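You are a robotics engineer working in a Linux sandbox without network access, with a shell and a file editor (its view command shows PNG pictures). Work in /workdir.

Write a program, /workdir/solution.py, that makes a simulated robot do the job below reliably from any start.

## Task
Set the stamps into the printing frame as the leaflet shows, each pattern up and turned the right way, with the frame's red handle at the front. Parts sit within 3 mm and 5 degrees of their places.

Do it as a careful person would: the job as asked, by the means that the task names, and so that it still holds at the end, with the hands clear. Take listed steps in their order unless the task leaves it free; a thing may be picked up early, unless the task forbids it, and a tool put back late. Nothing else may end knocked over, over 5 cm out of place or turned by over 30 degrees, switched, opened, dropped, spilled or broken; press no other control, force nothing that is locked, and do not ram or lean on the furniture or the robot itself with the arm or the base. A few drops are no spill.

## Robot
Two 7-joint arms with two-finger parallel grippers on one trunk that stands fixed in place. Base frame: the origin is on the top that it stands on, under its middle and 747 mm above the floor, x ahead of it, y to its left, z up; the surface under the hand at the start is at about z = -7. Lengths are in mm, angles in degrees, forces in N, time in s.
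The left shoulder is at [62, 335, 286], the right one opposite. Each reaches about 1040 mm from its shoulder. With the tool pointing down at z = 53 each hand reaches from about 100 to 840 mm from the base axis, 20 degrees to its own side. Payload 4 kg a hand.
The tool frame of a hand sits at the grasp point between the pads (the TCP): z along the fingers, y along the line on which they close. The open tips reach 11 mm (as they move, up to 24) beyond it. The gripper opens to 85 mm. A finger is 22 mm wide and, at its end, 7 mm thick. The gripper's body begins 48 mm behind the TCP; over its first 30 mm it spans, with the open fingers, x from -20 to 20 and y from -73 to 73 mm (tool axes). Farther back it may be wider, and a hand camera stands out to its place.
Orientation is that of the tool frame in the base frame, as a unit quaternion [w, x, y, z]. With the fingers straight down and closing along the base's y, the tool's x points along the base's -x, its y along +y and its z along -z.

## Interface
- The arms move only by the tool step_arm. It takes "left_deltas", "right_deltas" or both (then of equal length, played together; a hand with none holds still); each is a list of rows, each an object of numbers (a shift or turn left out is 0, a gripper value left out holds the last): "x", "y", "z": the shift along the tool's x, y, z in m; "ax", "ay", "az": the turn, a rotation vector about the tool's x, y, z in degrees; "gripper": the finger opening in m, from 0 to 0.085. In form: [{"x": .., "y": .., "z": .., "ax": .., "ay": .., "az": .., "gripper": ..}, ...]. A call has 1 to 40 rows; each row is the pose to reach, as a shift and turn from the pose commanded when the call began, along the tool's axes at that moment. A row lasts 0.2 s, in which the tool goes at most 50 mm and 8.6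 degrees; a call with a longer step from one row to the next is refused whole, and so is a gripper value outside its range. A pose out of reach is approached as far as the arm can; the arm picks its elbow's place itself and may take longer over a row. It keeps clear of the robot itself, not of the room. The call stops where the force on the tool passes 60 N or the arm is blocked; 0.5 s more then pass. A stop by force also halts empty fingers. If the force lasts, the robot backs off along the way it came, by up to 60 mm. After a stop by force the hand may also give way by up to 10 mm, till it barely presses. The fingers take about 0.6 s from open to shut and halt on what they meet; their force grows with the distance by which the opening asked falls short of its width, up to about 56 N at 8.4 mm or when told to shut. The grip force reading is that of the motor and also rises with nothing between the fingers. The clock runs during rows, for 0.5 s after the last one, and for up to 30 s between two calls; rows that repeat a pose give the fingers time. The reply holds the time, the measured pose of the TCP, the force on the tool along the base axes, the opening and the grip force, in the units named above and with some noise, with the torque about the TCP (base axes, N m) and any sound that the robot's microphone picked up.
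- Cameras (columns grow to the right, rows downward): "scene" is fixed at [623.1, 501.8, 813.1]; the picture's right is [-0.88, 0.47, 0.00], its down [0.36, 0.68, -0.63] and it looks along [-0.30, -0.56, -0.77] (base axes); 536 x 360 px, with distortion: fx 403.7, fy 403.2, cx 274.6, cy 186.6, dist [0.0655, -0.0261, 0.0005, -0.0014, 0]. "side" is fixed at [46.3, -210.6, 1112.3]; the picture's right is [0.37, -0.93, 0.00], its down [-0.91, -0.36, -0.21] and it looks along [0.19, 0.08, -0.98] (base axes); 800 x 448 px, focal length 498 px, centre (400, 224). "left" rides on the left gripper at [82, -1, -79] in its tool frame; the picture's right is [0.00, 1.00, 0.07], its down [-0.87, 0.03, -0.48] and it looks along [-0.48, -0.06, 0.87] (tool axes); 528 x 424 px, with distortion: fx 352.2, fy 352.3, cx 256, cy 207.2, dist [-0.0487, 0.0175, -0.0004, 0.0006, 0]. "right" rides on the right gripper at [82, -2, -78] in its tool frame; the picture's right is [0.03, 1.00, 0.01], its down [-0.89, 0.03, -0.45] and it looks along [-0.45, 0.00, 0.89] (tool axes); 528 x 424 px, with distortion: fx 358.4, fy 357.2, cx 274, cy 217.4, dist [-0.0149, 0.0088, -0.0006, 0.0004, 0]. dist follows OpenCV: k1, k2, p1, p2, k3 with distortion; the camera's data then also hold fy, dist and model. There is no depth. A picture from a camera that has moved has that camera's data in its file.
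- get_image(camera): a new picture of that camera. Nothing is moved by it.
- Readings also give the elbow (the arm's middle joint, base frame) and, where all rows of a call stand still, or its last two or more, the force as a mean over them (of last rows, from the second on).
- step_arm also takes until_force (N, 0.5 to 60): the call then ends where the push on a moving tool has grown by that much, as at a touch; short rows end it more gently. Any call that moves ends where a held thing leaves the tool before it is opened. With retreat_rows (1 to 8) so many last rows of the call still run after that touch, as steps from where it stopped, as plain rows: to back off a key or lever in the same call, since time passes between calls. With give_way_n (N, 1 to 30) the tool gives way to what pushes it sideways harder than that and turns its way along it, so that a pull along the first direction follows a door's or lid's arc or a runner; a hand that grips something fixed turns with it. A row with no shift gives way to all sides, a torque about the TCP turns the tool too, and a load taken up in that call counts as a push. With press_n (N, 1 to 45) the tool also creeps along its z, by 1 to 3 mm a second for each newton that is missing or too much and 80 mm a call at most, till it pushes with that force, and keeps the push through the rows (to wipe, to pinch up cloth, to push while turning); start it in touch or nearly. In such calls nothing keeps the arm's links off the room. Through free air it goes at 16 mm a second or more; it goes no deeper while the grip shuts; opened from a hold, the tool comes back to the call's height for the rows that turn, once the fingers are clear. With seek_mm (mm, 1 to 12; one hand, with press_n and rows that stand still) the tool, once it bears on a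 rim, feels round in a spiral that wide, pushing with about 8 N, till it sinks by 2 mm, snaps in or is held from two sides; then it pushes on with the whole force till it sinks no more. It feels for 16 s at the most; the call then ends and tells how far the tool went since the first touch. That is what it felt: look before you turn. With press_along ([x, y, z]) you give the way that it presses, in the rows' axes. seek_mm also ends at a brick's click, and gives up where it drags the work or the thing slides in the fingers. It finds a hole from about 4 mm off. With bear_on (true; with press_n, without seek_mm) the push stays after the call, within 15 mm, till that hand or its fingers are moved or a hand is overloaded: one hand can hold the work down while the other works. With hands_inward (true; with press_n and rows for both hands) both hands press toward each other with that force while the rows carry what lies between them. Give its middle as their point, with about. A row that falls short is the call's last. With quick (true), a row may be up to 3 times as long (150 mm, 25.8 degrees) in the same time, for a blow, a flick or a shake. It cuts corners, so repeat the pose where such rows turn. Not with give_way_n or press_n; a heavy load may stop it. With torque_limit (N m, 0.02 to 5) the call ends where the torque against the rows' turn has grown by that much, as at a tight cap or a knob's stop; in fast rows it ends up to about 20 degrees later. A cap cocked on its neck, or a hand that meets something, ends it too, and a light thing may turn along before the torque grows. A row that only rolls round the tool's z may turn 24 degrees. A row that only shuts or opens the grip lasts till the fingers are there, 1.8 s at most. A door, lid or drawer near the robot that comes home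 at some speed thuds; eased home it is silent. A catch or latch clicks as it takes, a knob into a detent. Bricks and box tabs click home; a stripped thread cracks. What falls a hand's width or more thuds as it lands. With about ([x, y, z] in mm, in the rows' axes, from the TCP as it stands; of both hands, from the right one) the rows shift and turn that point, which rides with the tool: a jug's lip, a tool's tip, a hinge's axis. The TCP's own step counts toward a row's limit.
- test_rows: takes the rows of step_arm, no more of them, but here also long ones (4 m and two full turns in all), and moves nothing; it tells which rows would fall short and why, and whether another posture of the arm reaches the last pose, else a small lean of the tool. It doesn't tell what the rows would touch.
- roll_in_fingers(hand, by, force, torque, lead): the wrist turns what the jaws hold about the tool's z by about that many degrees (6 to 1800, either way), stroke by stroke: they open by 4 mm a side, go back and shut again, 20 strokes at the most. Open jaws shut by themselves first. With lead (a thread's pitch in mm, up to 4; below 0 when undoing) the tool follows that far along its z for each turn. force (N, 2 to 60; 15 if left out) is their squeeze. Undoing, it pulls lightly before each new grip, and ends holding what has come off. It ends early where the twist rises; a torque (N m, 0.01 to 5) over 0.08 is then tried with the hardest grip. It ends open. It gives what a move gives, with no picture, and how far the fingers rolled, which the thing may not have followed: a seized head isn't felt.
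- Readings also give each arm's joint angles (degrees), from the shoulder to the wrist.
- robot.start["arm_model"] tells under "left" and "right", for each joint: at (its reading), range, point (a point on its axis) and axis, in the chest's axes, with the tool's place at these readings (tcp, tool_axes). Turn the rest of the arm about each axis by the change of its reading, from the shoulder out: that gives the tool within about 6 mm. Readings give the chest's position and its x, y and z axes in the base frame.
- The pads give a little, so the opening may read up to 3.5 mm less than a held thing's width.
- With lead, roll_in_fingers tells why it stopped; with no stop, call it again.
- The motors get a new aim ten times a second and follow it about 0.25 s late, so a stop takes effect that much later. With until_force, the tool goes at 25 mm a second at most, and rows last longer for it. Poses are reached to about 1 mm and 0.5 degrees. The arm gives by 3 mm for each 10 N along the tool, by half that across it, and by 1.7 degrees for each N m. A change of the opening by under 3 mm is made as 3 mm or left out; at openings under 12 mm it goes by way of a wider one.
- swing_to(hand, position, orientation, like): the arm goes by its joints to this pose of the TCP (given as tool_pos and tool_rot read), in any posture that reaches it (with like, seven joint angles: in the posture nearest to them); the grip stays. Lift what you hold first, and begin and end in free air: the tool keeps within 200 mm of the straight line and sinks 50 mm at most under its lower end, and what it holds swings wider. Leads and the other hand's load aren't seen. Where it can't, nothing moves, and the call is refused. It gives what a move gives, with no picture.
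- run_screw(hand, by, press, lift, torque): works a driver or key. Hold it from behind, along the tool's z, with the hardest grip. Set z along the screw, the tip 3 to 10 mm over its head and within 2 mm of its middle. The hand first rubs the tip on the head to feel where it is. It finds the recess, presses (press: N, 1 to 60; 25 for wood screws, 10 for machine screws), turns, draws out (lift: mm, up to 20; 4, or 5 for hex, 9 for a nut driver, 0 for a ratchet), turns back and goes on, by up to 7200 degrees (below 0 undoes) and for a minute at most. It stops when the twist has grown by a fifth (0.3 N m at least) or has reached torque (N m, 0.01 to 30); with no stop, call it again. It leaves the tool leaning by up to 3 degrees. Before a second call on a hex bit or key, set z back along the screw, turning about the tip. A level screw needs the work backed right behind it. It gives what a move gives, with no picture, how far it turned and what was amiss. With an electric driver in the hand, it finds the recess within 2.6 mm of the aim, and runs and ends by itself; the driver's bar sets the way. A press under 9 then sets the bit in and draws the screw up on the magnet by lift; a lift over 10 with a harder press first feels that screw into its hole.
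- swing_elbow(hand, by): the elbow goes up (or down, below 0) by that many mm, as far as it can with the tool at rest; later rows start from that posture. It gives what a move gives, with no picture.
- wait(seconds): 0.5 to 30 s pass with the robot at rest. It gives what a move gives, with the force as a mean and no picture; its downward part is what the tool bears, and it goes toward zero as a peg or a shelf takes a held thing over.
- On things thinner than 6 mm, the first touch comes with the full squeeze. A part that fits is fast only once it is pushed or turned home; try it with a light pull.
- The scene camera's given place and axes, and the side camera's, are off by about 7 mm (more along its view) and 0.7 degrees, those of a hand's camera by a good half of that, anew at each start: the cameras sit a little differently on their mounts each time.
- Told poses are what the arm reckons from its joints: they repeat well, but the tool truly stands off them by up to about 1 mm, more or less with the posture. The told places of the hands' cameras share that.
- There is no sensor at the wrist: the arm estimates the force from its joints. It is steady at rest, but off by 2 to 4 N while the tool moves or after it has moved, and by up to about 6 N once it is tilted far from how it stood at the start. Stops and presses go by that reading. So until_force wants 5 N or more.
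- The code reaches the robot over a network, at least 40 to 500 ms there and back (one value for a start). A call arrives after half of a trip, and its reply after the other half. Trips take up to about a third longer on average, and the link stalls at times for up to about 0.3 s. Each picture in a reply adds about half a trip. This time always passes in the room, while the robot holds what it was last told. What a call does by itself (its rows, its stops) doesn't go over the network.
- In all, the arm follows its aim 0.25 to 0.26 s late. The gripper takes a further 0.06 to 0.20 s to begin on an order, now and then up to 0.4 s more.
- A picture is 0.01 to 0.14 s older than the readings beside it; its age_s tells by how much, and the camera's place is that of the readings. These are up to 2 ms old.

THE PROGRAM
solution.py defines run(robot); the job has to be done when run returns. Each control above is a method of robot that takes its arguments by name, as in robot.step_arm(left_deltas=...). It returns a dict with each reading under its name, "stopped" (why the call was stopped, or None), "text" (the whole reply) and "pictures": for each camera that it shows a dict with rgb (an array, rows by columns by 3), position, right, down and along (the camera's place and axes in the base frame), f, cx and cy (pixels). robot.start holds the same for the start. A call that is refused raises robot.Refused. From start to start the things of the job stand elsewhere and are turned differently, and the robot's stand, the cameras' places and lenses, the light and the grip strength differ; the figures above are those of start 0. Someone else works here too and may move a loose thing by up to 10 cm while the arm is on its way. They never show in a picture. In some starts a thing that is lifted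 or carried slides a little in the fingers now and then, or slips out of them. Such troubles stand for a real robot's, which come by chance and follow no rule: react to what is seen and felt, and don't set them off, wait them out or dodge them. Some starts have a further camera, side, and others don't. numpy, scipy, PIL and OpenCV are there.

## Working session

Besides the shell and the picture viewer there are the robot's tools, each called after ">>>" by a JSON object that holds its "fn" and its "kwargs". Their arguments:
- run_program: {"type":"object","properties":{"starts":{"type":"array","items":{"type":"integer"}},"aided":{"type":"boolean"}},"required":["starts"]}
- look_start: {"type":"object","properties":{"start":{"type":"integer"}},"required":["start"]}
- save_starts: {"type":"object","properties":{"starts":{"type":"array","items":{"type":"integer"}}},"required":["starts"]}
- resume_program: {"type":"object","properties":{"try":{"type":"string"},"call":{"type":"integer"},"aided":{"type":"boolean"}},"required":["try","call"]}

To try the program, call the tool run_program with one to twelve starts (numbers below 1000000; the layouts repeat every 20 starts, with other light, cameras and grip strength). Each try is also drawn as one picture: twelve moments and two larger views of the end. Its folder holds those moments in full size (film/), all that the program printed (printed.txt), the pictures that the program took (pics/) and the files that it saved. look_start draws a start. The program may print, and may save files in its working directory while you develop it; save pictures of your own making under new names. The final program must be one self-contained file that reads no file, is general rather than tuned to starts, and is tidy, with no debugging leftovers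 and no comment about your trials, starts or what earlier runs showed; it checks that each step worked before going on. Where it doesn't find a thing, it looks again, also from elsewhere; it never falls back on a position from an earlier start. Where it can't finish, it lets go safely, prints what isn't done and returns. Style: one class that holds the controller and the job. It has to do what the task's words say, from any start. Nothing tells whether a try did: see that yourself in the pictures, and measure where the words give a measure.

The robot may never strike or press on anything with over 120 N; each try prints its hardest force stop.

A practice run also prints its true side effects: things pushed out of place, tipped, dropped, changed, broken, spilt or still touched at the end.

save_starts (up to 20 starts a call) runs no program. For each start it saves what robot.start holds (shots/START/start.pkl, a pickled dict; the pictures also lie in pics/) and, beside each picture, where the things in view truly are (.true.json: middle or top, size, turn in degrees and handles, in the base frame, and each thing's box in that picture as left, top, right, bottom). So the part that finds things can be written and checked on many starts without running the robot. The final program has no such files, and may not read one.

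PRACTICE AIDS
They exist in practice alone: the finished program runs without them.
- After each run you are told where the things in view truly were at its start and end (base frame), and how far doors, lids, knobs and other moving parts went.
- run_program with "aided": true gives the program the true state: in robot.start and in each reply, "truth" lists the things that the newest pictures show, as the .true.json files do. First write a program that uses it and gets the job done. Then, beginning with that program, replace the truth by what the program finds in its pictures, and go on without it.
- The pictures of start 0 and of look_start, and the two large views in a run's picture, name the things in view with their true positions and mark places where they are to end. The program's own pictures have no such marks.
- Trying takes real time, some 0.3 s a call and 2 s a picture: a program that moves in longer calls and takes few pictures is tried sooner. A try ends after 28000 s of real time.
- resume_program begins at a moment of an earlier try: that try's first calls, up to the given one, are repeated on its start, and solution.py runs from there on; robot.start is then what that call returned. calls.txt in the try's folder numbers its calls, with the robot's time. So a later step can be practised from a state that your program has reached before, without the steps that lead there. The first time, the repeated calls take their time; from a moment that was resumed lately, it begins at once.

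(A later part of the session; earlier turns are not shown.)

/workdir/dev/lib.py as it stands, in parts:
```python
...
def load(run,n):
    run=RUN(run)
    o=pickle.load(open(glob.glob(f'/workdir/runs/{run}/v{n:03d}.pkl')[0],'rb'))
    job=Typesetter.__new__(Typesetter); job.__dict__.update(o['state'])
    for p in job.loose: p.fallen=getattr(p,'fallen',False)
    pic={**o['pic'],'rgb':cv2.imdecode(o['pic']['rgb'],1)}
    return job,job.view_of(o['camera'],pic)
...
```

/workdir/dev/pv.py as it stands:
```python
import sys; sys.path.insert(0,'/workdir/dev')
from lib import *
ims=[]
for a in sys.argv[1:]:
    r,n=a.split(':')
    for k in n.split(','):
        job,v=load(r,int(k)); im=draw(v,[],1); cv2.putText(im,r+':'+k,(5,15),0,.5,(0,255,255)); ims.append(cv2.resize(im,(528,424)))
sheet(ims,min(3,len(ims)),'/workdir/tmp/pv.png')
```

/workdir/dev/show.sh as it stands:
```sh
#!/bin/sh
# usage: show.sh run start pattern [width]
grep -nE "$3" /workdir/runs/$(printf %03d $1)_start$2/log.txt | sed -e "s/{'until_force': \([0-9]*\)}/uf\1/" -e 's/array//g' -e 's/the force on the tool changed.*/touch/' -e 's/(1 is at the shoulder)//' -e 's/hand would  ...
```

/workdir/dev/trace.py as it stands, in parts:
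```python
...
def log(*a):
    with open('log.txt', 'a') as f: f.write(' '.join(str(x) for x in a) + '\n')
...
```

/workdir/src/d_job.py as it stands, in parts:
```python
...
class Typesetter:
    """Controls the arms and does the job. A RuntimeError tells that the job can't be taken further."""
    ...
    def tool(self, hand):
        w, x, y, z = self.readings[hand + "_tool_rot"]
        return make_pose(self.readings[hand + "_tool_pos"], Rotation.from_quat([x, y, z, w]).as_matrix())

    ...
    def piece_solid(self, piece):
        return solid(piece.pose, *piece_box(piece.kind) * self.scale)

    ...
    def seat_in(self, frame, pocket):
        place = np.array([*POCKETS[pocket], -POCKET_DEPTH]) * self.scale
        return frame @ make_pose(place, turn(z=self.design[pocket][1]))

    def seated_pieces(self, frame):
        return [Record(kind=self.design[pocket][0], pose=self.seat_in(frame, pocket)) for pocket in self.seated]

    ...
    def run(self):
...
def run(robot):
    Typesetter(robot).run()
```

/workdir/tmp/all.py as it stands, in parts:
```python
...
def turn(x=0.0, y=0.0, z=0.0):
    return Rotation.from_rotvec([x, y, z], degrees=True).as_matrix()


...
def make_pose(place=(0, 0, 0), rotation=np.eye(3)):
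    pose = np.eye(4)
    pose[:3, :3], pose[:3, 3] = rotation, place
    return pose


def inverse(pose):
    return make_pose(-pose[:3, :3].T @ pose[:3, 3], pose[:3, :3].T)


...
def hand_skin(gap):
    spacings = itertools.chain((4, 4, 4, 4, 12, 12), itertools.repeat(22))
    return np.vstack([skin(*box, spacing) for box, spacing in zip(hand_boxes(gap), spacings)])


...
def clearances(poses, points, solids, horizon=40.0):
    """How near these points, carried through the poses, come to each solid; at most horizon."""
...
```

>>> {"fn": "run_program", "kwargs": {"starts": [0,4,7,8,12,15], "aided": true}}

```text
start 0: the program ran to its end; ended at 1082 s after 680 calls; force stops 0; side effects: none; picture: runs/018_start0/film.png
truly, at the start (base frame, mm): printing frame middle [367.0, -41.0, 4.0], turned -93.0 degrees; chevron stamp middle [325.0, 121.0, 5.0], turned -180.0 degrees; chevron stamp middle [385.0, 214.0, 5.0], turned 147.0 degrees; diamond stamp middle [293.0, 205.0, 5.0], turned 80.0 degrees; chevron stamp middle [132.0, -21.0, 5.0], turned 159.0 degrees; chevron stamp middle [283.0, -341.0, 5.0], turned -88.0 degrees; cross stamp middle [352.0, -350.0, 5.0], turned -166.0 degrees; bar stamp middle [133.0, 156.0, 5.0], turned 175.0 degrees; dot stamp middle [345.0, -245.0, 5.0], turned -136.0 degrees; bar stamp middle [305.0, -412.0, 5.0], turned 8.0 degrees; cross stamp middle [426.0, -330.0, 5.0], turned 3.0 degrees; bar stamp middle [404.0, 126.0, 5.0], turned -50.0 degrees; chevron stamp middle [281.0, -236.0, 5.0], turned -38.0 degrees; diamond stamp middle [364.0, 277.0, 5.0], turned 88.0 degrees; chevron stamp middle [451.0, -223.0, 5.0], turned -10.0 degrees; bar stamp middle [220.0, 155.0, 5.0], turned 176.0 degrees
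truly, at the end (base frame, mm): printing frame middle [362.0, -41.0, 4.0], turned -93.0 degrees; chevron stamp middle [418.0, -82.0, 20.0], turned 87.0 degrees; chevron stamp middle [416.0, -120.0, 20.0], turned 87.0 degrees; diamond stamp middle [419.0, -44.0, 20.0], turned -3.0 degrees; chevron stamp middle [313.0, -77.0, 20.0], turned -3.0 degrees; chevron stamp middle [317.0, -1.0, 20.0], turned -3.0 degrees; cross stamp middle [364.0, -118.0, 20.0], turned 177.0 degrees; bar stamp middle [311.0, -115.0, 20.0], turned 177.0 degrees; dot stamp middle [368.0, -42.0, 20.0], turned -93.0 degrees; bar stamp middle [319.0, 38.0, 20.0], turned 177.0 degrees; cross stamp middle [372.0, 35.0, 20.0], turned -3.0 degrees; bar stamp middle [369.0, -3.0, 20.0], turned -93.0 degrees; chevron stamp middle [421.0, -6.0, 20.0], turned -93.0 degrees; diamond stamp middle [315.0, -38.0, 20.0], turned -93.0 degrees; chevron stamp middle [424.0, 32.0, 20.0], turned -93.0 degrees; bar stamp middle [366.0, -79.0, 20.0], turned 87.0 degrees
All stamps and both strips are set in the frame.
seated 17 real 952 pics 112 MEASURE:1 DROPPED:18 SEARCH:15 STRAY:4 ASIDE:8 WAYIN:21 NOFRAME:13 FALLEN:3 INSERTFAIL:1 NOTTHERE:1

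start 4: the program ran to its end; ended at 1512 s after 883 calls; force stops 0; side effects: none; picture: runs/018_start4/film.png
truly, at the start (base frame, mm): printing frame middle [279.0, -39.0, 6.0], turned -100.0 degrees; chevron stamp middle [175.0, -291.0, 7.0], turned -176.0 degrees; chevron stamp middle [96.0, 131.0, 7.0], turned 123.0 degrees; diamond stamp middle [302.0, -274.0, 7.0], turned 65.0 degrees; chevron stamp middle [260.0, -337.0, 7.0], turned -81.0 degrees; chevron stamp middle [322.0, -220.0, 7.0], turned -98.0 degrees; cross stamp middle [185.0, 246.0, 7.0], turned -87.0 degrees; bar stamp middle [67.0, -235.0, 7.0], turned -133.0 degrees; dot stamp middle [152.0, -185.0, 7.0], turned 66.0 degrees; bar stamp middle [372.0, 310.0, 7.0], turned -26.0 degrees; cross stamp middle [235.0, 130.0, 7.0], turned -20.0 degrees; bar stamp middle [308.0, 119.0, 7.0], turned -64.0 degrees; chevron stamp middle [375.0, 129.0, 7.0], turned 94.0 degrees; diamond stamp middle [223.0, 312.0, 7.0], turned 94.0 degrees; chevron stamp middle [223.0, -189.0, 7.0], turned -15.0 degrees; bar stamp middle [365.0, 235.0, 7.0], turned 164.0 degrees
truly, at the end (base frame, mm): printing frame middle [279.0, -40.0, 6.0], turned -101.0 degrees; chevron stamp middle [355.0, 28.0, 24.0], turned -101.0 degrees; chevron stamp middle [222.0, -70.0, 24.0], turned -11.0 degrees; diamond stamp middle [340.0, -52.0, 24.0], turned 79.0 degrees; chevron stamp middle [347.0, -12.0, 24.0], turned -101.0 degrees; chevron stamp middle [237.0, 10.0, 24.0], turned -11.0 degrees; cross stamp middle [300.0, 38.0, 24.0], turned -11.0 degrees; bar stamp middle [215.0, -111.0, 24.0], turned 169.0 degrees; dot stamp middle [285.0, -41.0, 24.0], turned 79.0 degrees; bar stamp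 middle [245.0, 49.0, 24.0], turned 169.0 degrees; cross stamp middle [269.0, -121.0, 24.0], turned 79.0 degrees; bar stamp middle [293.0, -1.0, 24.0], turned -101.0 degrees; chevron stamp middle [333.0, -92.0, 24.0], turned 79.0 degrees; diamond stamp middle [230.0, -31.0, 24.0], turned -11.0 degrees; chevron stamp middle [324.0, -132.0, 24.0], turned 79.0 degrees; bar stamp middle [277.0, -81.0, 24.0], turned 79.0 degrees
Stopped: the next piece can't be found or can't be reached.
Not set: back strip; front strip.
seated 15 real 1246 pics 168 MEASURE:1 DROPPED:10 SEARCH:15 NOFRAME:16 FALLEN:7 WAYIN:15 ASIDE:9 STRAY:2 PICKFAIL:1 NOTTHERE:1 UNREACH:3

start 7: the program ran to its end; ended at 1914 s after 988 calls; force stops 0; side effects: none; picture: runs/018_start7/film.png
truly, at the start (base frame, mm): printing frame middle [304.0, -7.0, 5.0], turned -88.0 degrees; chevron stamp middle [257.0, 153.0, 6.0], turned -160.0 degrees; chevron stamp middle [133.0, -222.0, 6.0], turned -175.0 degrees; diamond stamp middle [81.0, -167.0, 6.0], turned 81.0 degrees; chevron stamp middle [254.0, 224.0, 6.0], turned -176.0 degrees; chevron stamp middle [329.0, -348.0, 6.0], turned -80.0 degrees; cross stamp middle [318.0, -287.0, 6.0], turned -62.0 degrees; bar stamp middle [130.0, 27.0, 6.0], turned 167.0 degrees; dot stamp middle [318.0, 244.0, 6.0], turned 2.0 degrees; bar stamp middle [58.0, 161.0, 6.0], turned 36.0 degrees; cross stamp middle [288.0, -199.0, 6.0], turned 11.0 degrees; bar stamp middle [358.0, -217.0, 6.0], turned -74.0 degrees; chevron stamp middle [331.0, 159.0, 6.0], turned -95.0 degrees; diamond stamp middle [82.0, 235.0, 6.0], turned -71.0 degrees; chevron stamp middle [519.0, -257.0, 6.0], turned 14.0 degrees; bar stamp middle [140.0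, 292.0, 6.0], turned -173.0 degrees
truly, at the end (base frame, mm): printing frame middle [303.0, -6.0, 5.0], turned -89.0 degrees; chevron stamp middle [366.0, 37.0, 23.0], turned -89.0 degrees; chevron stamp middle [253.0, -50.0, 23.0], turned 1.0 degrees; diamond stamp middle [367.0, -5.0, 23.0], turned 91.0 degrees; chevron stamp middle [368.0, -88.0, 23.0], turned 91.0 degrees; chevron stamp middle [367.0, -46.0, 23.0], turned 91.0 degrees; cross stamp middle [312.0, -89.0, 23.0], turned -89.0 degrees; bar stamp middle [309.0, 36.0, 23.0], turned 91.0 degrees; dot stamp middle [310.0, -7.0, 23.0], turned 1.0 degrees; bar stamp middle [249.0, 76.0, 23.0], turned 1.0 degrees; cross stamp middle [307.0, 77.0, 23.0], turned 1.0 degrees; bar stamp middle [311.0, -48.0, 23.0], turned -89.0 degrees; chevron stamp middle [365.0, 79.0, 23.0], turned -89.0 degrees; diamond stamp middle [251.0, -8.0, 23.0], turned 91.0 degrees; chevron stamp middle [251.0, 34.0, 23.0], turned 1.0 degrees; bar stamp middle [253.0, -91.0, 23.0], turned -178.0 degrees
Stopped: the next piece can't be found or can't be reached.
Not set: front row, stamp 2; front strip.
seated 15 real 2083 pics 194 MEASURE:1 WAYIN:16 DROPPED:19 SEARCH:21 NOFRAME:28 STRAY:8 ASIDE:12 UNREACH:14 FALLEN:10 NOTTHERE:2 NOROUTE:3 GRIPBAD:1

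start 8: the program ran to its end; ended at 699 s after 428 calls; force stops 0; side effects: none; picture: runs/018_start8/film.png
truly, at the start (base frame, mm): printing frame middle [316.0, -140.0, 12.0], turned -89.0 degrees; chevron stamp middle [133.0, -203.0, 12.0], turned 155.0 degrees; chevron stamp middle [178.0, 11.0, 12.0], turned 157.0 degrees; diamond stamp middle [155.0, -371.0, 12.0], turned 162.0 degrees; chevron stamp middle [212.0, 115.0, 12.0], turned 174.0 degrees; chevron stamp middle [261.0, 159.0, 12.0], turned -93.0 degrees; cross stamp middle [117.0, 155.0, 12.0], turned -125.0 degrees; bar stamp middle [352.0, -327.0, 12.0], turned -170.0 degrees; dot stamp middle [360.0, 58.0, 12.0], turned -6.0 degrees; bar stamp middle [298.0, -372.0, 12.0], turned -12.0 degrees; cross stamp middle [237.0, 34.0, 12.0], turned 9.0 degrees; bar stamp middle [356.0, 154.0, 12.0], turned 144.0 degrees; chevron stamp middle [137.0, 92.0, 12.0], turned -95.0 degrees; diamond stamp middle [223.0, -309.0, 12.0], turned -88.0 degrees; chevron stamp middle [377.0, -387.0, 12.0], turned 0.0 degrees; bar stamp middle [222.0, -381.0, 12.0], turned 172.0 degrees
truly, at the end (base frame, mm): printing frame middle [316.0, -140.0, 12.0], turned -90.0 degrees; chevron stamp middle [376.0, -62.0, 28.0], turned -90.0 degrees; chevron stamp middle [376.0, -180.0, 28.0], turned 90.0 degrees; diamond stamp middle [265.0, -352.0, 12.0], turned 20.0 degrees; chevron stamp middle [376.0, -219.0, 28.0], turned 90.0 degrees; chevron stamp middle [376.0, -101.0, 28.0], turned -90.0 degrees; cross stamp middle [322.0, -61.0, 28.0], turned 180.0 degrees; bar stamp middle [268.0, -61.0, 28.0], turned 179.0 degrees; dot stamp middle [322.0, -141.0, 28.0], turned 0.0 degrees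; bar stamp middle [322.0, -101.0, 28.0], turned -90.0 degrees; cross stamp middle [322.0, -220.0, 28.0], turned 0.0 degrees; bar stamp middle [322.0, -180.0, 28.0], turned 90.0 degrees; chevron stamp middle [268.0, -101.0, 28.0], turned 0.0 degrees; diamond stamp middle [376.0, -141.0, 28.0], turned 0.0 degrees; chevron stamp middle [268.0, -179.0, 28.0], turned 0.0 degrees; bar stamp middle [268.0, -220.0, 28.0], turned 180.0 degrees
Stopped: 409.57025295151277 is not a number from -400 to 400.
Not set: front row, stamp 3; back strip; front strip.
seated 14 real 619 pics 71 MEASURE:1 DROPPED:5 SEARCH:5 NOFRAME:7 STRAY:2 ASIDE:2 WAYIN:14 SLID:2 UNREACH:3 NOROUTE:1 PICKFAIL:1

start 12: the program ran to its end; ended at 692 s after 431 calls; force stops 0; side effects: print block was dropped, not set down; picture: runs/018_start12/film.png
truly, at the start (base frame, mm): printing frame middle [342.0, -8.0, 7.0], turned -95.0 degrees; chevron stamp middle [282.0, 175.0, 8.0], turned 177.0 degrees; chevron stamp middle [152.0, 95.0, 8.0], turned -80.0 degrees; diamond stamp middle [281.0, -212.0, 8.0], turned 81.0 degrees; chevron stamp middle [301.0, 255.0, 8.0], turned -174.0 degrees; chevron stamp middle [394.0, 270.0, 8.0], turned -79.0 degrees; cross stamp middle [125.0, -38.0, 8.0], turned 21.0 degrees; bar stamp middle [153.0, -116.0, 8.0], turned -129.0 degrees; dot stamp middle [352.0, 341.0, 8.0], turned 1.0 degrees; bar stamp middle [387.0, -312.0, 8.0], turned 1.0 degrees; cross stamp middle [167.0, 187.0, 8.0], turned 162.0 degrees; bar stamp middle [229.0, 283.0, 8.0], turned -75.0 degrees; chevron stamp middle [196.0, -365.0, 8.0], turned -146.0 degrees; diamond stamp middle [400.0, -198.0, 8.0], turned 78.0 degrees; chevron stamp middle [196.0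, -188.0, 8.0], turned -25.0 degrees; bar stamp middle [384.0, 186.0, 8.0], turned 147.0 degrees
truly, at the end (base frame, mm): printing frame middle [344.0, -8.0, 7.0], turned -94.0 degrees; chevron stamp middle [300.0, 144.0, 8.0], turned 169.0 degrees; chevron stamp middle [415.0, 73.0, 25.0], turned -94.0 degrees; diamond stamp middle [278.0, -224.0, 8.0], turned 62.0 degrees; chevron stamp middle [405.0, -55.0, 25.0], turned 86.0 degrees; chevron stamp middle [413.0, 31.0, 25.0], turned -94.0 degrees; cross stamp middle [344.0, -95.0, 25.0], turned 86.0 degrees; bar stamp middle [353.0, 35.0, 25.0], turned -94.0 degrees; dot stamp middle [426.0, 145.0, 8.0], turned -131.0 degrees; bar stamp middle [387.0, -312.0, 8.0], turned 1.0 degrees; cross stamp middle [245.0, 205.0, 8.0], turned -46.0 degrees; bar stamp middle [229.0, 283.0, 8.0], turned -75.0 degrees; chevron stamp middle [402.0, -99.0, 25.0], turned 85.0 degrees; diamond stamp middle [409.0, -13.0, 25.0], turned 86.0 degrees; chevron stamp middle [380.0, -191.0, 8.0], turned -174.0 degrees; bar stamp middle [347.0, -51.0, 25.0], turned 86.0 degrees
Stopped: 403.9130985988529 is not a number from -400 to 400.
Stopped: 405.39577475526744 is not a number from -400 to 400.
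Not set: middle row, stamp 1; middle row, stamp 3; front row, stamp 1; front row, stamp 2; front row, stamp 3; front row, stamp 4; front row, stamp 5; back strip; front strip.
seated 8 real 611 pics 72 MEASURE:1 DROPPED:9 SEARCH:11 NOFRAME:11 STRAY:2 ASIDE:7 WAYIN:8 NOROUTE:2 FALLEN:6 NOTTHERE:2 UNREACH:1

start 15: the program ran to its end; ended at 673 s after 464 calls; force stops 0; side effects: none; picture: runs/018_start15/film.png
truly, at the start (base frame, mm): printing frame middle [332.0, -9.0, 5.0], turned -86.0 degrees; chevron stamp middle [240.0, -262.0, 6.0], turned -171.0 degrees; chevron stamp middle [112.0, 252.0, 6.0], turned 150.0 degrees; diamond stamp middle [296.0, -169.0, 6.0], turned 71.0 degrees; chevron stamp middle [248.0, 184.0, 6.0], turned -173.0 degrees; chevron stamp middle [125.0, -136.0, 6.0], turned -155.0 degrees; cross stamp middle [280.0, 137.0, 6.0], turned -179.0 degrees; bar stamp middle [301.0, -233.0, 6.0], turned -171.0 degrees; dot stamp middle [169.0, 163.0, 6.0], turned 15.0 degrees; bar stamp middle [355.0, -206.0, 6.0], turned -10.0 degrees; cross stamp middle [260.0, -352.0, 6.0], turned -6.0 degrees; bar stamp middle [333.0, 179.0, 6.0], turned -58.0 degrees; chevron stamp middle [351.0, -295.0, 6.0], turned -98.0 degrees; diamond stamp middle [279.0, 320.0, 6.0], turned 108.0 degrees; chevron stamp middle [353.0, 271.0, 6.0], turned -26.0 degrees; bar stamp middle [212.0, 293.0, 6.0], turned 135.0 degrees
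truly, at the end (base frame, mm): printing frame middle [327.0, -5.0, 5.0], turned -86.0 degrees; chevron stamp middle [278.0, 30.0, 21.0], turned 4.0 degrees; chevron stamp middle [282.0, -47.0, 25.0], turned 4.0 degrees; diamond stamp middle [385.0, -2.0, 21.0], turned -176.0 degrees; chevron stamp middle [381.0, 75.0, 21.0], turned -86.0 degrees; chevron stamp middle [382.0, 36.0, 21.0], turned -86.0 degrees; cross stamp middle [328.0, 71.0, 21.0], turned -176.0 degrees; bar stamp middle [285.0, -85.0, 21.0], turned -176.0 degrees; dot stamp middle [333.0, -5.0, 21.0], turned 94.0 degrees; bar stamp middle [331.0, 33.0, 21.0], turned -86.0 degrees; cross stamp middle [338.0, -81.0, 21.0], turned 4.0 degrees; bar stamp middle [336.0, -43.0, 21.0], turned -86.0 degrees; chevron stamp middle [390.0, -78.0, 21.0], turned 94.0 degrees; diamond stamp middle [281.0, -8.0, 21.0], turned 95.0 degrees; chevron stamp middle [387.0, -39.0, 21.0], turned 94.0 degrees; bar stamp middle [276.0, 68.0, 21.0], turned -176.0 degrees
Stopped: the next piece can't be found or can't be reached.
Not set: front row, stamp 4; back strip; front strip.
seated 14 real 671 pics 80 MEASURE:1 DROPPED:8 SEARCH:12 NOFRAME:13 FALLEN:2 ASIDE:2 WAYIN:17 SEATBAD:1 STRAY:4
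```

```bash
cd /workdir && echo ==8; dev/show.sh 18 8 '.' 210 | tail -32; echo ==12; dev/show.sh 18 12 '.' 210 | tail -22
```

```text
==8
611: play #397 t=638 l 11 (85.3 618.9 415.8 | 64.0 t0) e [-1.2 -1.0 -0.1 -0.1 -0.1 -0.0] F [0.9, -2.2, -2.2] gap 41.9 j7 -30.0 
612: play #399 t=642 r 17 (141.1 -413.6 89.8 | 72.1 t45) e [1.7 0.4 0.5 0.2 -0.3 -0.0] F [1.0, 0.6, 0.4] gap 46.1 j7 103.1 
613: look 70 right #400
614: plan diamond (154.9 -371.3 -0.2 | 72.1 t0) right pocket 12 cost 82 spare 10 (-11.8 0.0 33.3 | 0.0 t45) 0.3s
615: play #401 t=644 r 3 (151.3 -382.5 50.8 | 72.1 t45) e [-1.0 -2.0 2.6 0.0 -0.2 -0.1] F [0.7, 0.6, 0.5] gap 46.1 j7 98.0 
616: play #402 t=645 r 1 (151.3 -382.5 50.8 | 72.1 t45) e [-0.4 -1.3 1.9 -0.1 -0.1 -0.2] F [1.5, 0.7, 0.1] gap 46.1 j7 97.7 
617: play #403 t=650 r 4 (151.3 -382.5 33.2 | 72.1 t45) e [0.1 -0.9 5.5 -0.1 0.0 -0.2] F [0.6, 0.6, 0.9] gap 46.1 j7 175.3 uf12 
618: play #404 t=651 r 4 (141.2 -414.0 89.8 | 72.1 t45) e [10.2 30.5 -51.2 -0.1 0.0 -0.2] F [0.6, 0.7, 0.8] gap 46.1 j7 175.3 
619:PICKFAIL diamond
620: plan diamond (154.9 -371.3 -0.2 | 72.1 t0) right pocket 12 cost 131 spare 16 (-23.8 0.0 33.3 | 0.0 t45) 0.8s
621: play #406 t=653 r 2 (137.5 -425.4 89.8 | 72.1 t45) e [-0.5 0.5 0.4 -0.0 -0.0 -0.3] F [-0.9, 0.5, 0.5] gap 52.0 j7 164.7 
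622: look 71 right #407
623: plan diamond (154.5 -371.1 -0.1 | 72.3 t0) right pocket 12 cost 115 spare 16 (-23.8 0.0 33.3 | 0.0 t45) 0.9s
624: play #408 t=656 r 3 (147.2 -393.8 50.9 | 72.3 t45) e [0.8 0.2 -0.7 0.5 0.2 0.1] F [0.9, 0.9, 1.8] gap 52.0 j7 153.2 
625: play #409 t=657 r 4 (147.2 -393.8 33.3 | 72.3 t45) e [-0.5 -0.9 0.3 -0.0 -0.2 0.1] F [1.2, 1.0, 0.9] gap 52.0 j7 146.4 uf12 
626: play #410 t=659 r 2 (146.7 -394.7 33.6 | 72.6 t45) e [0.1 0.1 0.2 -0.3 0.6 0.0] F [0.3, 0.5, 1.3] gap 35.5 j7 146.0 
627: play #411 t=660 r 4 (137.2 -425.2 89.8 | 72.3 t45) e [-0.1 0.6 0.5 -0.1 -0.3 0.1] F [0.3, 1.3, -0.9] gap 35.5 j7 145.1 
628:pick diamond
629: elbow t=662 [ -70. -593. 588.] [ 20. -589. 616.] j7 167.5 
630: UNREACH right 46 (267.7 -116.2 49.6 | -90.1 t45) right (row 3: the arm would meet the robot's body; short by 12.0 mm
631: UNREACH right 47 (267.7 -116.2 49.6 | -90.1 t45) right (row 19: joint 1, 7 at its end ; short by 2.0 mm and 8.0 degrees; another posture of the arm
632: play #416 t=667 r 16 (262.4 -330.4 220.2 | 28.2 t23) e [0.2 -0.2 -0.2 -0.4 0.1 -0.4] F [1.7, 0.3, 1.4] gap 35.5 j7 109.4 
633: play #417 t=671 r 16 (262.4 -330.4 220.2 | -62.7 t32) e [-0.4 -0.0 -0.4 0.2 -0.1 0.5] F [1.0, -2.6, -1.4] gap 35.5 j7 11.0 
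634: play #419 t=675 r 17 (262.0 -330.4 139.8 | -62.3 t32) e [0.4 -0.3 0.2 -0.0 -0.0 0.0] F [0.2, -2.7, -1.7] gap 35.5 j7 9.5 uf10 
635: play #420 t=679 r 17 (262.4 -330.7 60.0 | -62.3 t32) e [-0.4 0.4 0.0 -0.0 -0.0 0.0] F [0.6, -1.5, -1.2] gap 35.5 j7 -0.5 uf10 
636: play #421 t=683 r 17 (262.0 -330.3 -20.0 | -62.3 t32) e [-0.2 -1.2 64.8 -0.1 0.1 -0.5] F [0.5, -0.9, -2.0] gap 35.5 j7 -37.1 uf10 stopped in row 5 (right hand): touch
637: play #422 t=684 r 2 (261.8 -331.5 44.8 | -62.7 t32) e [0.7 1.1 0.0 0.0 -0.0 0.4] F [-0.2, -1.0, -2.0] gap 41.9 j7 -36.9 
638: play #423 t=686 r 3 (261.8 -331.5 94.7 | -62.7 t32) e [-1.1 0.1 0.4 0.2 -0.1 0.0] F [1.1, -1.2, -1.9] gap 41.9 j7 -42.0 
639: elbow t=690 [ 57. 22. 516.] [ 166. -170. 660.] j7 -128.8 
640: play #426 t=693 r 11 (168.3 -483.7 314.8 | -124.7 t15) e [-1.3 -0.1 -0.4 0.4 -0.2 -0.2] F [0.8, 0.0, -2.0] gap 41.9 j7 -139.7 
641: elbow t=696 [-139. -498. 617.] [-125. -287. 661.] j7 -103.3 
642: play #428 t=698 r 10 (85.3 -618.9 415.8 | -175.0 t0) e [0.3 -0.1 0.0 -0.0 0.1 0.2] F [0.3, -0.4, 0.0] gap 41.9 j7 -96.8 
==12
675: elbow t=662 [ 35. 606. 603.] [ 33. 429. 694.] j7 122.1 
676: play #413 t=665 l 7 (246.3 220.3 84.4 | -144.4 t46) e [10.1 0.7 -0.2 -0.4 -1.2 0.7] F [0.5, 0.8, 2.0] gap 54.4 j7 132.1 
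677: NOROUTE left (246.3 220.3 84.4 | -144.4 t46) 5.9s
678: plan cross (224.4 188.0 25.4 | -136.1 t8) left pocket None cost 372 spare 16 (0.0 -9.5 -6.7 | -90.0 t35) 0.0s
679: elbow t=667 [285. 591. 527.] [310. 464. 597.] j7 169.0 
680: play #416 t=672 l 16 (242.2 170.8 86.2 | -46.4 t27) e [1.2 -0.6 0.1 -0.0 0.1 0.3] F [0.3, 1.5, 0.5] gap 54.4 j7 -52.5 
681: look 71 left #417
682: plan cross (225.5 184.4 23.6 | -136.6 t1) left pocket None cost 355 spare 16 (-11.5 -0.0 -5.5 | -0.0 t45) 0.1s
683: elbow t=674 [426. 347. 494.] [425. 347. 494.] j7 -52.3 
684: elbow t=675 [425. 347. 494.] [426. 347. 494.] j7 -52.3 
685: play #421 t=678 l 15 (256.0 212.7 84.6 | -136.2 t45) e [-0.5 -0.5 0.0 -0.1 -0.4 -0.1] F [0.4, -0.2, -0.1] gap 54.4 j7 55.1 
686: look 72 left #422
687: plan cross (225.1 185.9 23.8 | -136.4 t1) left pocket None cost 339 spare 16 (-11.5 -0.0 -5.5 | -0.0 t45) 0.0s
688: play #423 t=680 l 3 (233.3 193.8 49.9 | -136.7 t44) e [0.3 -0.0 0.4 0.2 0.2 0.0] F [-0.9, -0.2, 0.8] gap 54.4 j7 53.4 
689: play #424 t=682 l 5 (233.4 193.8 29.5 | -136.7 t44) e [-0.1 0.0 -0.2 0.1 0.1 0.1] F [-1.2, 0.8, 1.2] gap 54.4 j7 56.8 uf12 
690: play #425 t=684 l 2 (233.3 193.8 29.3 | -136.5 t44) e [0.1 0.0 0.2 0.0 0.0 0.0] F [-1.3, 0.8, 1.7] gap 38.8 j7 56.8 
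691: play #426 t=685 l 4 (254.4 214.0 84.7 | -136.7 t44) e [-0.2 0.1 0.2 0.1 0.2 0.2] F [0.5, 0.4, 2.1] gap 38.8 j7 58.9 
692:pick cross
693:ASIDE
694: play #428 t=689 l 17 (254.2 214.1 4.9 | -136.3 t44) e [-0.2 -0.1 24.7 -0.4 -0.4 -0.0] F [-2.6, 0.4, 1.1] gap 38.8 j7 62.2 uf10 stopped in row 14 (left hand): touch
695: play #429 t=690 l 2 (254.0 214.0 29.6 | -136.9 t44) e [0.0 0.0 0.0 -0.0 0.1 -0.0] F [-2.6, 0.8, 0.4] gap 45.2 j7 62.2 
696: play #430 t=691 l 2 (254.0 214.0 64.6 | -136.9 t44) e [0.0 0.6 0.2 0.2 -0.1 -0.1] F [-0.4, -1.1, 0.9] gap 45.2 j7 60.1 
```

```bash
cd /workdir && P='plan|DROPPED|STRAY|FALLEN|NOTTHERE|ASIDE|HANDOVER|PICKFAIL|pick|INSERTFAIL|insert|SEATBAD|searched|NOROUTE|GRIPBAD'; echo ==15; dev/show.sh 18 15 "$P|look" 150 | tail -32; echo ==4;  dev/show.sh 18 4 "$P" 150 | tail -16; echo ==7;  dev/show.sh 18 7 "$P" 150 | tail -24
```

```text
==15
635: look 67 right #394
643:insert 11 held False
644: look 68 right #400
647: plan chevron (111.4 251.9 -6.7 | 150.2 t0) right pocket 13 cost 101 spare 16 (0.0 15.6 34.7 | 90.0 t12) 0.2s
650: look 69 right #404
651: plan chevron (111.8 252.2 -6.6 | 150.3 t0) right pocket 13 cost 83 spare 16 (0.0 15.6 34.7 | 90.0 t12) 0.2s
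656:pick chevron
660: look 70 right #413
670: look 71 right #422
679: look 72 right #430
688: look 73 right #438
691: look 74 right #441
714: look 75 right #444
722:insert 13 held False
723: look 76 right #450
725:SEATBAD 13 q 0.58 l 0.76 [-0.3 3.5 3.3 -0.0 -0.0 -0.4]
728: look 77 right #453
750:STRAY chevron (283.8 -43.2 5.5 | 3.2 t4) up 1.00 q 0.87 l 0.98 0.5s
751:searched {} 3
752: plan None 6.4s
755: look 78 right #456
775:STRAY chevron (283.3 -43.3 5.7 | 3.6 t4) up 1.00 q 0.86 l 0.98 0.4s
776:searched {} 3
777: plan None 7.2s
780: look 79 right #459
802:STRAY chevron (283.7 -43.2 5.4 | 3.3 t4) up 1.00 q 0.86 l 0.98 0.4s
803:searched {} 3
804: plan None 6.2s
807: look 80 right #462
829:STRAY chevron (283.7 -43.0 5.0 | 3.1 t4) up 1.00 q 0.87 l 0.98 0.5s
830:searched {} 3
831: plan None 6.3s
==4
1228: plan strip (311.3 -246.4 16.4 | 58.2 t75) right pocket None cost 286 spare 16 (0.0 -19.7 13.1 | 0.0 t90) 0.0s
1232: plan strip (312.9 -247.3 17.1 | 58.2 t89) right pocket None cost 295 spare 16 (3.8 -21.3 13.1 | -168.0 t90) 0.0s
1236: plan strip (311.5 -245.7 16.9 | 58.1 t75) right pocket None cost 286 spare 16 (0.0 -19.7 13.1 | 0.0 t90) 0.0s
1240: plan strip (312.4 -247.4 16.4 | 58.2 t90) right pocket None cost 294 spare 16 (3.8 -21.3 13.1 | -168.0 t90) 0.0s
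1244: plan strip (311.8 -245.7 16.7 | 58.2 t75) right pocket None cost 286 spare 16 (0.0 -19.7 13.1 | 0.0 t90) 0.0s
1248: plan strip (312.5 -247.7 16.5 | 58.2 t90) right pocket None cost 294 spare 16 (3.8 -21.3 13.1 | -168.0 t90) 0.0s
1252: plan strip (311.7 -246.2 16.5 | 58.1 t75) right pocket None cost 286 spare 16 (0.0 -19.7 13.1 | 0.0 t90) 0.0s
1256: plan strip (312.9 -247.2 17.5 | 58.2 t90) right pocket None cost 294 spare 16 (3.8 -21.3 13.1 | -168.0 t90) 0.0s
1260: plan strip (312.0 -245.2 16.8 | 58.2 t75) right pocket None cost 286 spare 16 (0.0 -19.7 13.1 | 0.0 t90) 0.0s
1264: plan strip (312.5 -247.7 16.5 | 58.2 t90) right pocket None cost 295 spare 16 (3.8 -21.3 13.1 | -168.0 t90) 0.0s
1268: plan strip (311.7 -245.5 16.4 | 58.2 t75) right pocket None cost 286 spare 16 (0.0 -19.7 13.1 | 0.0 t90) 0.0s
1272: plan strip (312.7 -247.4 17.2 | 58.2 t90) right pocket None cost 294 spare 16 (3.8 -21.3 13.1 | -168.0 t90) 0.0s
1276: plan strip (311.1 -246.4 16.7 | 58.2 t75) right pocket None cost 286 spare 16 (0.0 -19.7 13.1 | 0.0 t90) 0.0s
1280: plan strip (313.0 -247.4 17.3 | 58.2 t90) right pocket None cost 294 spare 16 (3.8 -21.3 13.1 | -168.0 t90) 0.0s
1284: plan strip (311.7 -245.6 16.6 | 58.2 t75) right pocket None cost 286 spare 16 (0.0 -19.7 13.1 | 0.0 t90) 0.0s
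1288: plan strip (312.9 -247.3 17.5 | 58.2 t90) right pocket None cost 294 spare 16 (3.8 -21.3 13.1 | -168.0 t90) 0.0s
==7
1492: plan strip (218.5 17.9 28.1 | 91.8 t77) right pocket None cost 298 spare 16 (20.0 -19.5 13.3 | 0.0 t90) 8.5s
1495: plan strip (221.0 20.3 31.1 | 92.1 t88) right pocket None cost 287 spare 16 (20.0 -19.5 13.3 | 0.0 t90) 8.0s
1498: plan strip (218.6 16.7 27.3 | 91.8 t77) right pocket None cost 310 spare 10 (20.0 -19.5 13.3 | 0.0 t90) 8.1s
1501: plan strip (220.9 20.3 31.4 | 92.0 t87) right pocket None cost 287 spare 16 (20.0 -19.5 13.3 | 0.0 t90) 8.4s
1504: plan strip (218.6 16.9 27.4 | 91.8 t77) right pocket None cost 310 spare 10 (20.0 -19.5 13.3 | 0.0 t90) 8.3s
1507: plan strip (221.0 20.8 31.9 | 92.1 t88) right pocket None cost 287 spare 16 (20.0 -19.5 13.3 | 0.0 t90) 8.3s
1510: plan strip (218.6 16.9 27.3 | 91.8 t77) right pocket None cost 310 spare 10 (20.0 -19.5 13.3 | 0.0 t90) 8.4s
1513: plan strip (221.2 20.2 31.2 | 92.0 t88) right pocket None cost 287 spare 16 (20.0 -19.5 13.3 | 0.0 t90) 8.0s
1516: plan strip (218.6 17.8 28.0 | 91.8 t77) right pocket None cost 298 spare 16 (20.0 -19.5 13.3 | 0.0 t90) 8.0s
1519: plan strip (220.8 20.4 31.2 | 92.1 t87) right pocket None cost 287 spare 16 (20.0 -19.5 13.3 | 0.0 t90) 8.3s
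1522: plan strip (218.8 16.7 27.3 | 91.8 t77) right pocket None cost 310 spare 10 (20.0 -19.5 13.3 | 0.0 t90) 8.4s
1525: plan strip (221.0 20.2 31.2 | 92.1 t88) right pocket None cost 287 spare 16 (20.0 -19.5 13.3 | 0.0 t90) 8.1s
1528: plan strip (218.8 16.7 27.2 | 91.8 t77) right pocket None cost 310 spare 10 (20.0 -19.5 13.3 | 0.0 t90) 8.1s
1531: plan strip (221.2 20.0 31.3 | 92.0 t88) right pocket None cost 287 spare 16 (20.0 -19.5 13.3 | 0.0 t90) 8.0s
1534: plan strip (218.3 17.8 28.0 | 91.8 t77) right pocket None cost 298 spare 16 (20.0 -19.5 13.3 | 0.0 t90) 8.2s
1537: plan strip (221.0 20.6 31.1 | 92.1 t88) right pocket None cost 287 spare 16 (20.0 -19.5 13.3 | 0.0 t90) 8.3s
1540: plan strip (218.6 16.9 27.2 | 91.8 t77) right pocket None cost 310 spare 10 (20.0 -19.5 13.3 | 0.0 t90) 8.3s
1543: plan strip (220.9 20.2 31.2 | 92.1 t88) right pocket None cost 287 spare 16 (20.0 -19.5 13.3 | 0.0 t90) 8.3s
1546: plan strip (218.6 16.8 27.2 | 91.8 t77) right pocket None cost 309 spare 10 (20.0 -19.5 13.3 | 0.0 t90) 8.6s
1549: plan strip (220.8 20.0 31.3 | 92.0 t87) right pocket None cost 287 spare 16 (20.0 -19.5 13.3 | 0.0 t90) 8.3s
1552: plan strip (218.5 16.9 27.4 | 91.8 t77) right pocket None cost 310 spare 10 (20.0 -19.5 13.3 | 0.0 t90) 8.2s
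1555: plan strip (221.4 20.3 31.3 | 92.0 t88) right pocket None cost 287 spare 16 (20.0 -19.5 13.3 | 0.0 t90) 8.1s
1558: plan strip (218.7 16.8 27.4 | 91.8 t76) right pocket None cost 310 spare 10 (20.0 -19.5 13.3 | 0.0 t90) 8.0s
1561: plan strip (221.0 20.0 31.1 | 92.1 t88) right pocket None cost 287 spare 16 (20.0 -19.5 13.3 | 0.0 t90) 8.0s
```

```bash
cd /workdir && dev/show.sh 18 15 '.' 170 | sed -n '647,726p' | grep -vE 'final|empty'; python dev/pv.py 18.15:70,71,75,76
```

```text
647: plan chevron (111.4 251.9 -6.7 | 150.2 t0) right pocket 13 cost 101 spare 16 (0.0 15.6 34.7 | 90.0 t12) 0.2s
648: play #402 t=576 r 11 (184.2 129.5 85.4 | 170.9 t17) e [-1.8 -0.2 -0.7 -0.1 0.0 0.4] F [0.4, 0.7, -0.4] gap 50.4 j7 148.2 
649: play #403 t=578 r 10 (98.7 229.7 84.3 | -119.8 t12) e [1.3 0.5 0.6 -0.3 0.3 -0.3] F [-0.1, -0.3, 1.0] gap 50.0 j7 171.0 
650: look 69 right #404
651: plan chevron (111.8 252.2 -6.6 | 150.3 t0) right pocket 13 cost 83 spare 16 (0.0 15.6 34.7 | 90.0 t12) 0.2s
652: play #405 t=580 r 3 (104.1 238.6 44.6 | -119.7 t12) e [-0.6 -0.1 0.1 0.3 -0.0 0.1] F [1.0, -0.2, 0.3] gap 50.0 j7 172.9 
653: play #406 t=581 r 4 (104.1 238.6 28.1 | -119.7 t12) e [0.8 0.2 -0.7 -0.2 -0.3 0.0] F [1.6, 0.3, 1.2] gap 50.0 j7 173.1 uf12 
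654: play #407 t=583 r 2 (104.9 238.8 27.4 | -119.6 t12) e [0.0 0.0 1.3 0.0 0.0 0.0] F [2.2, 0.1, 1.3] gap 34.3 j7 173.1 
655: play #408 t=584 r 4 (99.2 230.0 84.3 | -119.7 t12) e [-0.5 0.2 0.4 0.1 0.4 0.1] F [1.1, -0.5, 0.3] gap 34.3 j7 171.6 
656:pick chevron
657: play #410 t=587 r 11 (190.3 98.4 85.0 | 167.4 t3) e [-0.6 -0.7 -0.4 0.0 -0.3 -0.4] F [0.6, -0.3, -1.7] gap 34.3 j7 125.7 
658: elbow t=589 [-13. -54. 596.] [ 73. -84. 628.] j7 102.9 
659: play #412 t=592 r 11 (281.8 -33.4 85.4 | 94.4 t12) e [-0.3 -0.3 -0.6 -0.3 0.2 -0.3] F [0.3, -0.4, 1.3] gap 34.3 j7 63.9 
660: look 70 right #413
661: grip q 1.00 l 0.73 [0.1 0.4 -0.8 -0.4 -0.1 0.0]
662: frame q 0.92 n 305 [-0.2 0.3 0.3 -0.1 -0.3 0.1]
663:WAYIN
664: play #415 t=596 r 18 (283.1 -34.3 47.8 | 94.6 t12) e [-0.3 -0.4 1.7 0.3 0.2 -0.2] F [-2.6, -2.3, 4.0] gap 34.3 j7 67.2 uf22 
665: play #416 t=598 r 3 (282.8 -34.7 42.7 | 94.4 t11) e [0.5 -0.1 5.5 0.3 0.3 -0.0] F [0.0, 0.4, 1.7] gap 34.3 j7 67.8 uf10 stopped in row 3 (right hand): touch
666: play #417 t=599 r 3 (283.3 -34.8 42.7 | 94.5 t11) e [-0.3 0.3 5.6 -0.2 -0.2 0.3] F [1.6, -1.2, 1.8] gap 34.3 j7 67.6 uf10 stopped in row 3 (right hand): touch
667: play #418 t=600 r 2 (281.9 -34.0 86.2 | 94.4 t11) e [-0.6 0.6 0.2 0.1 -0.1 0.3] F [1.4, 0.6, 0.6] gap 34.3 j7 65.3 
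668: elbow t=602 [ 64. -57. 606.] [ 133. -106. 635.] j7 44.4 
669: play #421 t=602 r 1 (282.2 -33.8 86.2 | 94.6 t12) e [-0.3 0.5 -0.3 -0.0 -0.3 -0.3] F [-0.4, 1.9, 0.1] gap 34.3 j7 43.7 
670: look 71 right #422
671: grip q 1.00 l 0.75 [0.0 -0.1 -0.1 -0.0 -0.1 0.0]
672: frame q 0.93 n 311 [0.0 -0.0 -0.2 0.0 0.0 0.0]
673:WAYIN
674: play #424 t=607 r 18 (281.5 -34.4 47.6 | 94.6 t12) e [0.5 -0.9 2.8 -0.3 0.0 -0.1] F [0.8, -1.2, 5.0] gap 34.3 j7 53.4 uf22 
675: play #425 t=608 r 3 (282.0 -35.3 42.5 | 94.5 t12) e [0.1 -0.2 6.3 0.2 0.0 0.1] F [-0.3, 0.6, 3.8] gap 34.3 j7 53.9 uf10 stopped in row 3 (right hand): touch
676: play #426 t=610 r 3 (282.1 -35.5 42.5 | 94.6 t12) e [0.0 -0.1 6.1 0.2 0.0 0.0] F [-0.2, 0.9, 3.0] gap 34.3 j7 54.1 uf10 stopped in row 3 (right hand): touch
677: play #427 t=610 r 2 (282.3 -33.7 86.2 | 94.6 t12) e [-1.3 0.8 -0.8 -0.1 -0.1 0.1] F [1.0, 0.4, 0.3] gap 34.3 j7 53.0 
678: play #429 t=611 r 1 (282.2 -33.8 86.2 | 94.6 t12) e [0.7 0.3 -0.2 -0.1 0.1 -0.0] F [-0.5, 0.7, 0.5] gap 34.3 j7 53.2 
679: look 72 right #430
680: grip q 1.00 l 0.74 [0.0 -0.0 -0.0 -0.0 -0.1 0.0]
681: frame q 0.92 n 320 [1.2 0.0 0.2 -0.1 -0.0 0.2]
682:WAYIN
683: play #432 t=616 r 18 (283.4 -35.6 47.9 | 94.8 t12) e [0.0 -0.8 1.7 -0.1 0.2 0.0] F [-0.6, -1.8, 4.8] gap 34.3 j7 61.5 uf22 
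684: play #433 t=617 r 3 (283.4 -36.4 42.7 | 94.9 t12) e [-0.1 -0.2 5.5 0.2 -0.1 0.1] F [-0.7, -0.3, 2.4] gap 34.3 j7 61.9 uf10 stopped in row 3 (right hand): touch
685: play #434 t=618 r 2 (283.3 -36.6 42.7 | 94.9 t12) e [0.0 0.0 5.2 0.1 0.1 -0.0] F [1.0, -0.4, 1.8] gap 34.3 j7 62.0 uf10 stopped in row 2 (right hand): touch
686: play #435 t=620 r 2 (282.3 -33.7 86.2 | 94.6 t12) e [-0.2 0.9 -0.0 -0.2 -0.1 -0.3] F [0.2, -0.3, 0.0] gap 34.3 j7 59.2 
687: play #437 t=620 r 1 (282.5 -35.1 86.2 | 94.8 t12) e [-0.1 -0.5 -0.2 0.2 0.0 -0.0] F [1.0, 0.4, 0.4] gap 34.3 j7 60.3 
688: look 73 right #438
689: grip q 1.00 l 0.73 [0.0 0.0 -0.0 0.1 -0.1 0.0]
690: play #440 t=623 r 7 (325.5 -54.4 230.7 | 100.0 t15) e [0.4 1.3 0.6 -0.2 -0.0 0.1] F [-0.5, -0.8, 0.7] gap 34.3 j7 89.0 
691: look 74 right #441
692: frame q 0.98 n 742 [0.4 -0.1 0.1 0.0 0.1 0.1]
693: frame q 0.97 n 744 [0.4 -0.1 0.1 0.0 0.1 0.1]
694: NOFRAME
695: NOFRAME
713: play #443 t=626 r 7 (282.5 -35.5 86.3 | 94.8 t12) e [-0.6 -0.2 -0.4 -0.1 -0.0 -0.2] F [0.6, -0.2, 0.8] gap 34.3 j7 60.2 
714: look 75 right #444
715: grip q 1.00 l 0.73 [0.0 -0.0 -0.0 -0.0 -0.1 0.0]
716: frame q 0.93 n 308 [-0.2 0.3 -0.2 0.1 -0.0 0.1]
717:WAYIN
718: play #446 t=631 r 18 (282.0 -34.8 47.7 | 94.9 t12) e [-0.8 0.6 3.5 -0.2 -0.2 0.3] F [-1.5, 0.5, 9.0] gap 34.3 j7 60.5 uf22 
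719: play #447 t=632 r 3 (281.2 -34.2 42.6 | 95.2 t12) e [1.0 1.0 4.1 0.1 -0.1 -0.2] F [-3.4, 0.8, 16.5] gap 34.3 j7 60.8 uf10 
720: play #448 t=633 r 2 (282.2 -33.2 46.7 | 94.9 t12) e [0.0 -0.3 -0.3 0.0 0.0 0.0] F [0.5, 0.6, 0.0] gap 39.9 j7 60.9 
721: play #449 t=634 r 2 (282.2 -33.2 86.3 | 94.9 t12) e [0.1 -1.8 -7.3 0.2 0.0 0.0] F [1.0, 0.3, 0.1] gap 39.9 j7 60.0 
722:insert 13 held False
723: look 76 right #450
724: frame q 0.90 n 332 [-3.3 0.3 -0.0 -0.0 0.0 -1.2]
725:SEATBAD 13 q 0.58 l 0.76 [-0.3 3.5 3.3 -0.0 -0.0 -0.4]
726:SEARCH {'chevron': 1}
```

View /workdir/tmp/pv.png

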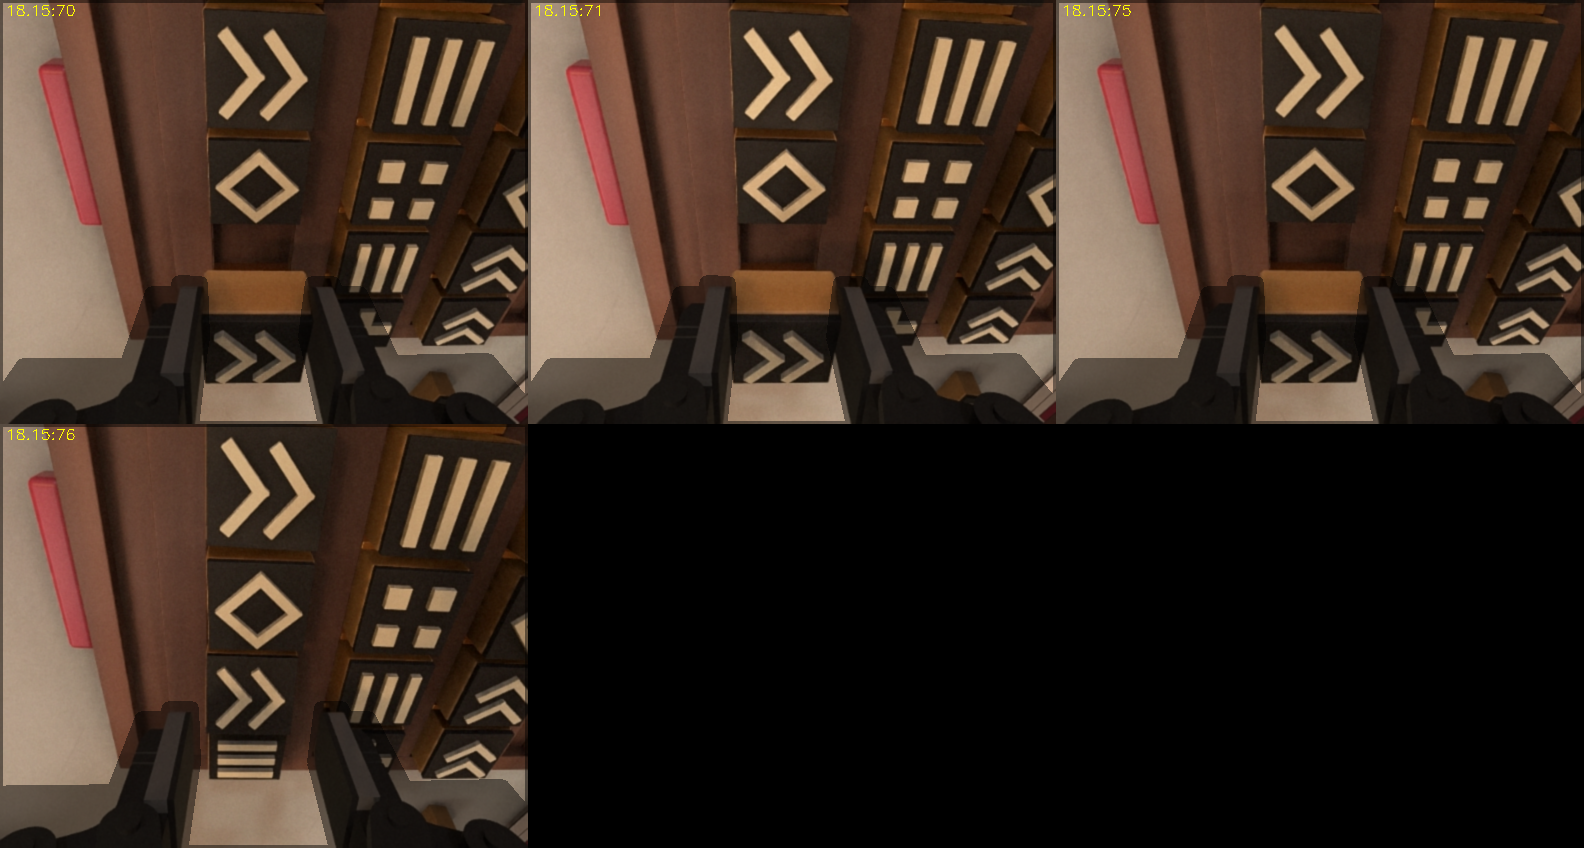

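```bash
cd /workdir/dev && cat > t25.py <<'EOF'
from lib import *
import re,collections
rows=collections.defaultdict(list)
for d in sorted(glob.glob('/workdir/runs/01[12368]_start*')):
    L=open(d+'/log.txt').read().split('\n'); run=d.split('/')[-1]; r='%d.%s'%(int(run[:3]),run.split('start')[1])
    look=None; n=0; first=None
    for l in L:
        w=l.split()
        if not w: continue
        if w[0]=='look': look=int(w[1])
        if w[0]=='WAYIN':
            n+=1; first=first or look
        if w[0] in('insert','INSERTFAIL'):
            if first:
                o=pickle.load(open(d+'/v%03d.pkl'%first,'rb')); job=Typesetter.__new__(Typesetter); job.__dict__.update(o['state'])
                h=job.held; pocket=int(w[1]); 
                if h.kind!='strip':
                    seat=job.seat_in(job.frame,pocket); pose=job.tool(h.hand)@inverse(h.grip)
                    seat=max((seat@make_pose(rotation=turn(z=y)) for y in (0,90,180,270)),key=lambda s:s[:,0]@pose[:,0])
                    S=[job.piece_solid(p) for p in job.seated_pieces(job.frame)]
                    c=clearances(seat@h.grip,hand_skin(h.width-4),S).min() if S else 40
                    lean=np.degrees(np.arcsin(h.grip[2,0]))
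                    rows[(c<-0.5, round(lean/12)*12)].append((r,n))
            n=0; first=None
for k in sorted(rows): print(k,len(rows[k]),[x for x in rows[k] if x[1]>1])
EOF
OMP_NUM_THREADS=1 python t25.py
```

```text
(np.False_, -24) 1 []
(np.False_, -12) 17 []
(False, 0) 381 [('13.9', 2), ('16.12', 5), ('16.12', 5), ('16.12', 5), ('16.12', 5), ('16.12', 5), ('16.12', 5), ('16.12', 5), ('16.12', 5), ('16.12', 5), ('16.12', 5), ('16.12', 5), ('16.12', 5), ('16.12', 5), ('16.12', 5), ('16.12', 5), ('16.12', 5), ('16.12', 5), ('16.12', 5), ('16.12', 5), ('16.12', 5), ('16.12', 5), ('16.12', 5), ('16.12', 5), ('16.12', 5), ('16.12', 5), ('16.12', 5), ('16.12', 5), ('16.12', 5), ('16.12', 5), ('16.12', 5), ('16.12', 5), ('16.12', 5), ('16.12', 5), ('16.12', 5), ('16.12', 5), ('16.12', 5), ('16.12', 5), ('16.12', 5), ('16.12', 5), ('16.12', 5), ('16.12', 5), ('16.12', 5), ('16.12', 5), ('16.12', 5), ('16.12', 5), ('16.12', 5), ('16.12', 5), ('16.15', 2)]
(np.False_, 12) 30 []
(np.False_, 24) 11 []
(np.False_, 36) 4 []
(np.True_, -12) 1 [('18.15', 4)]
(np.True_, 24) 1 [('18.0', 4)]
```

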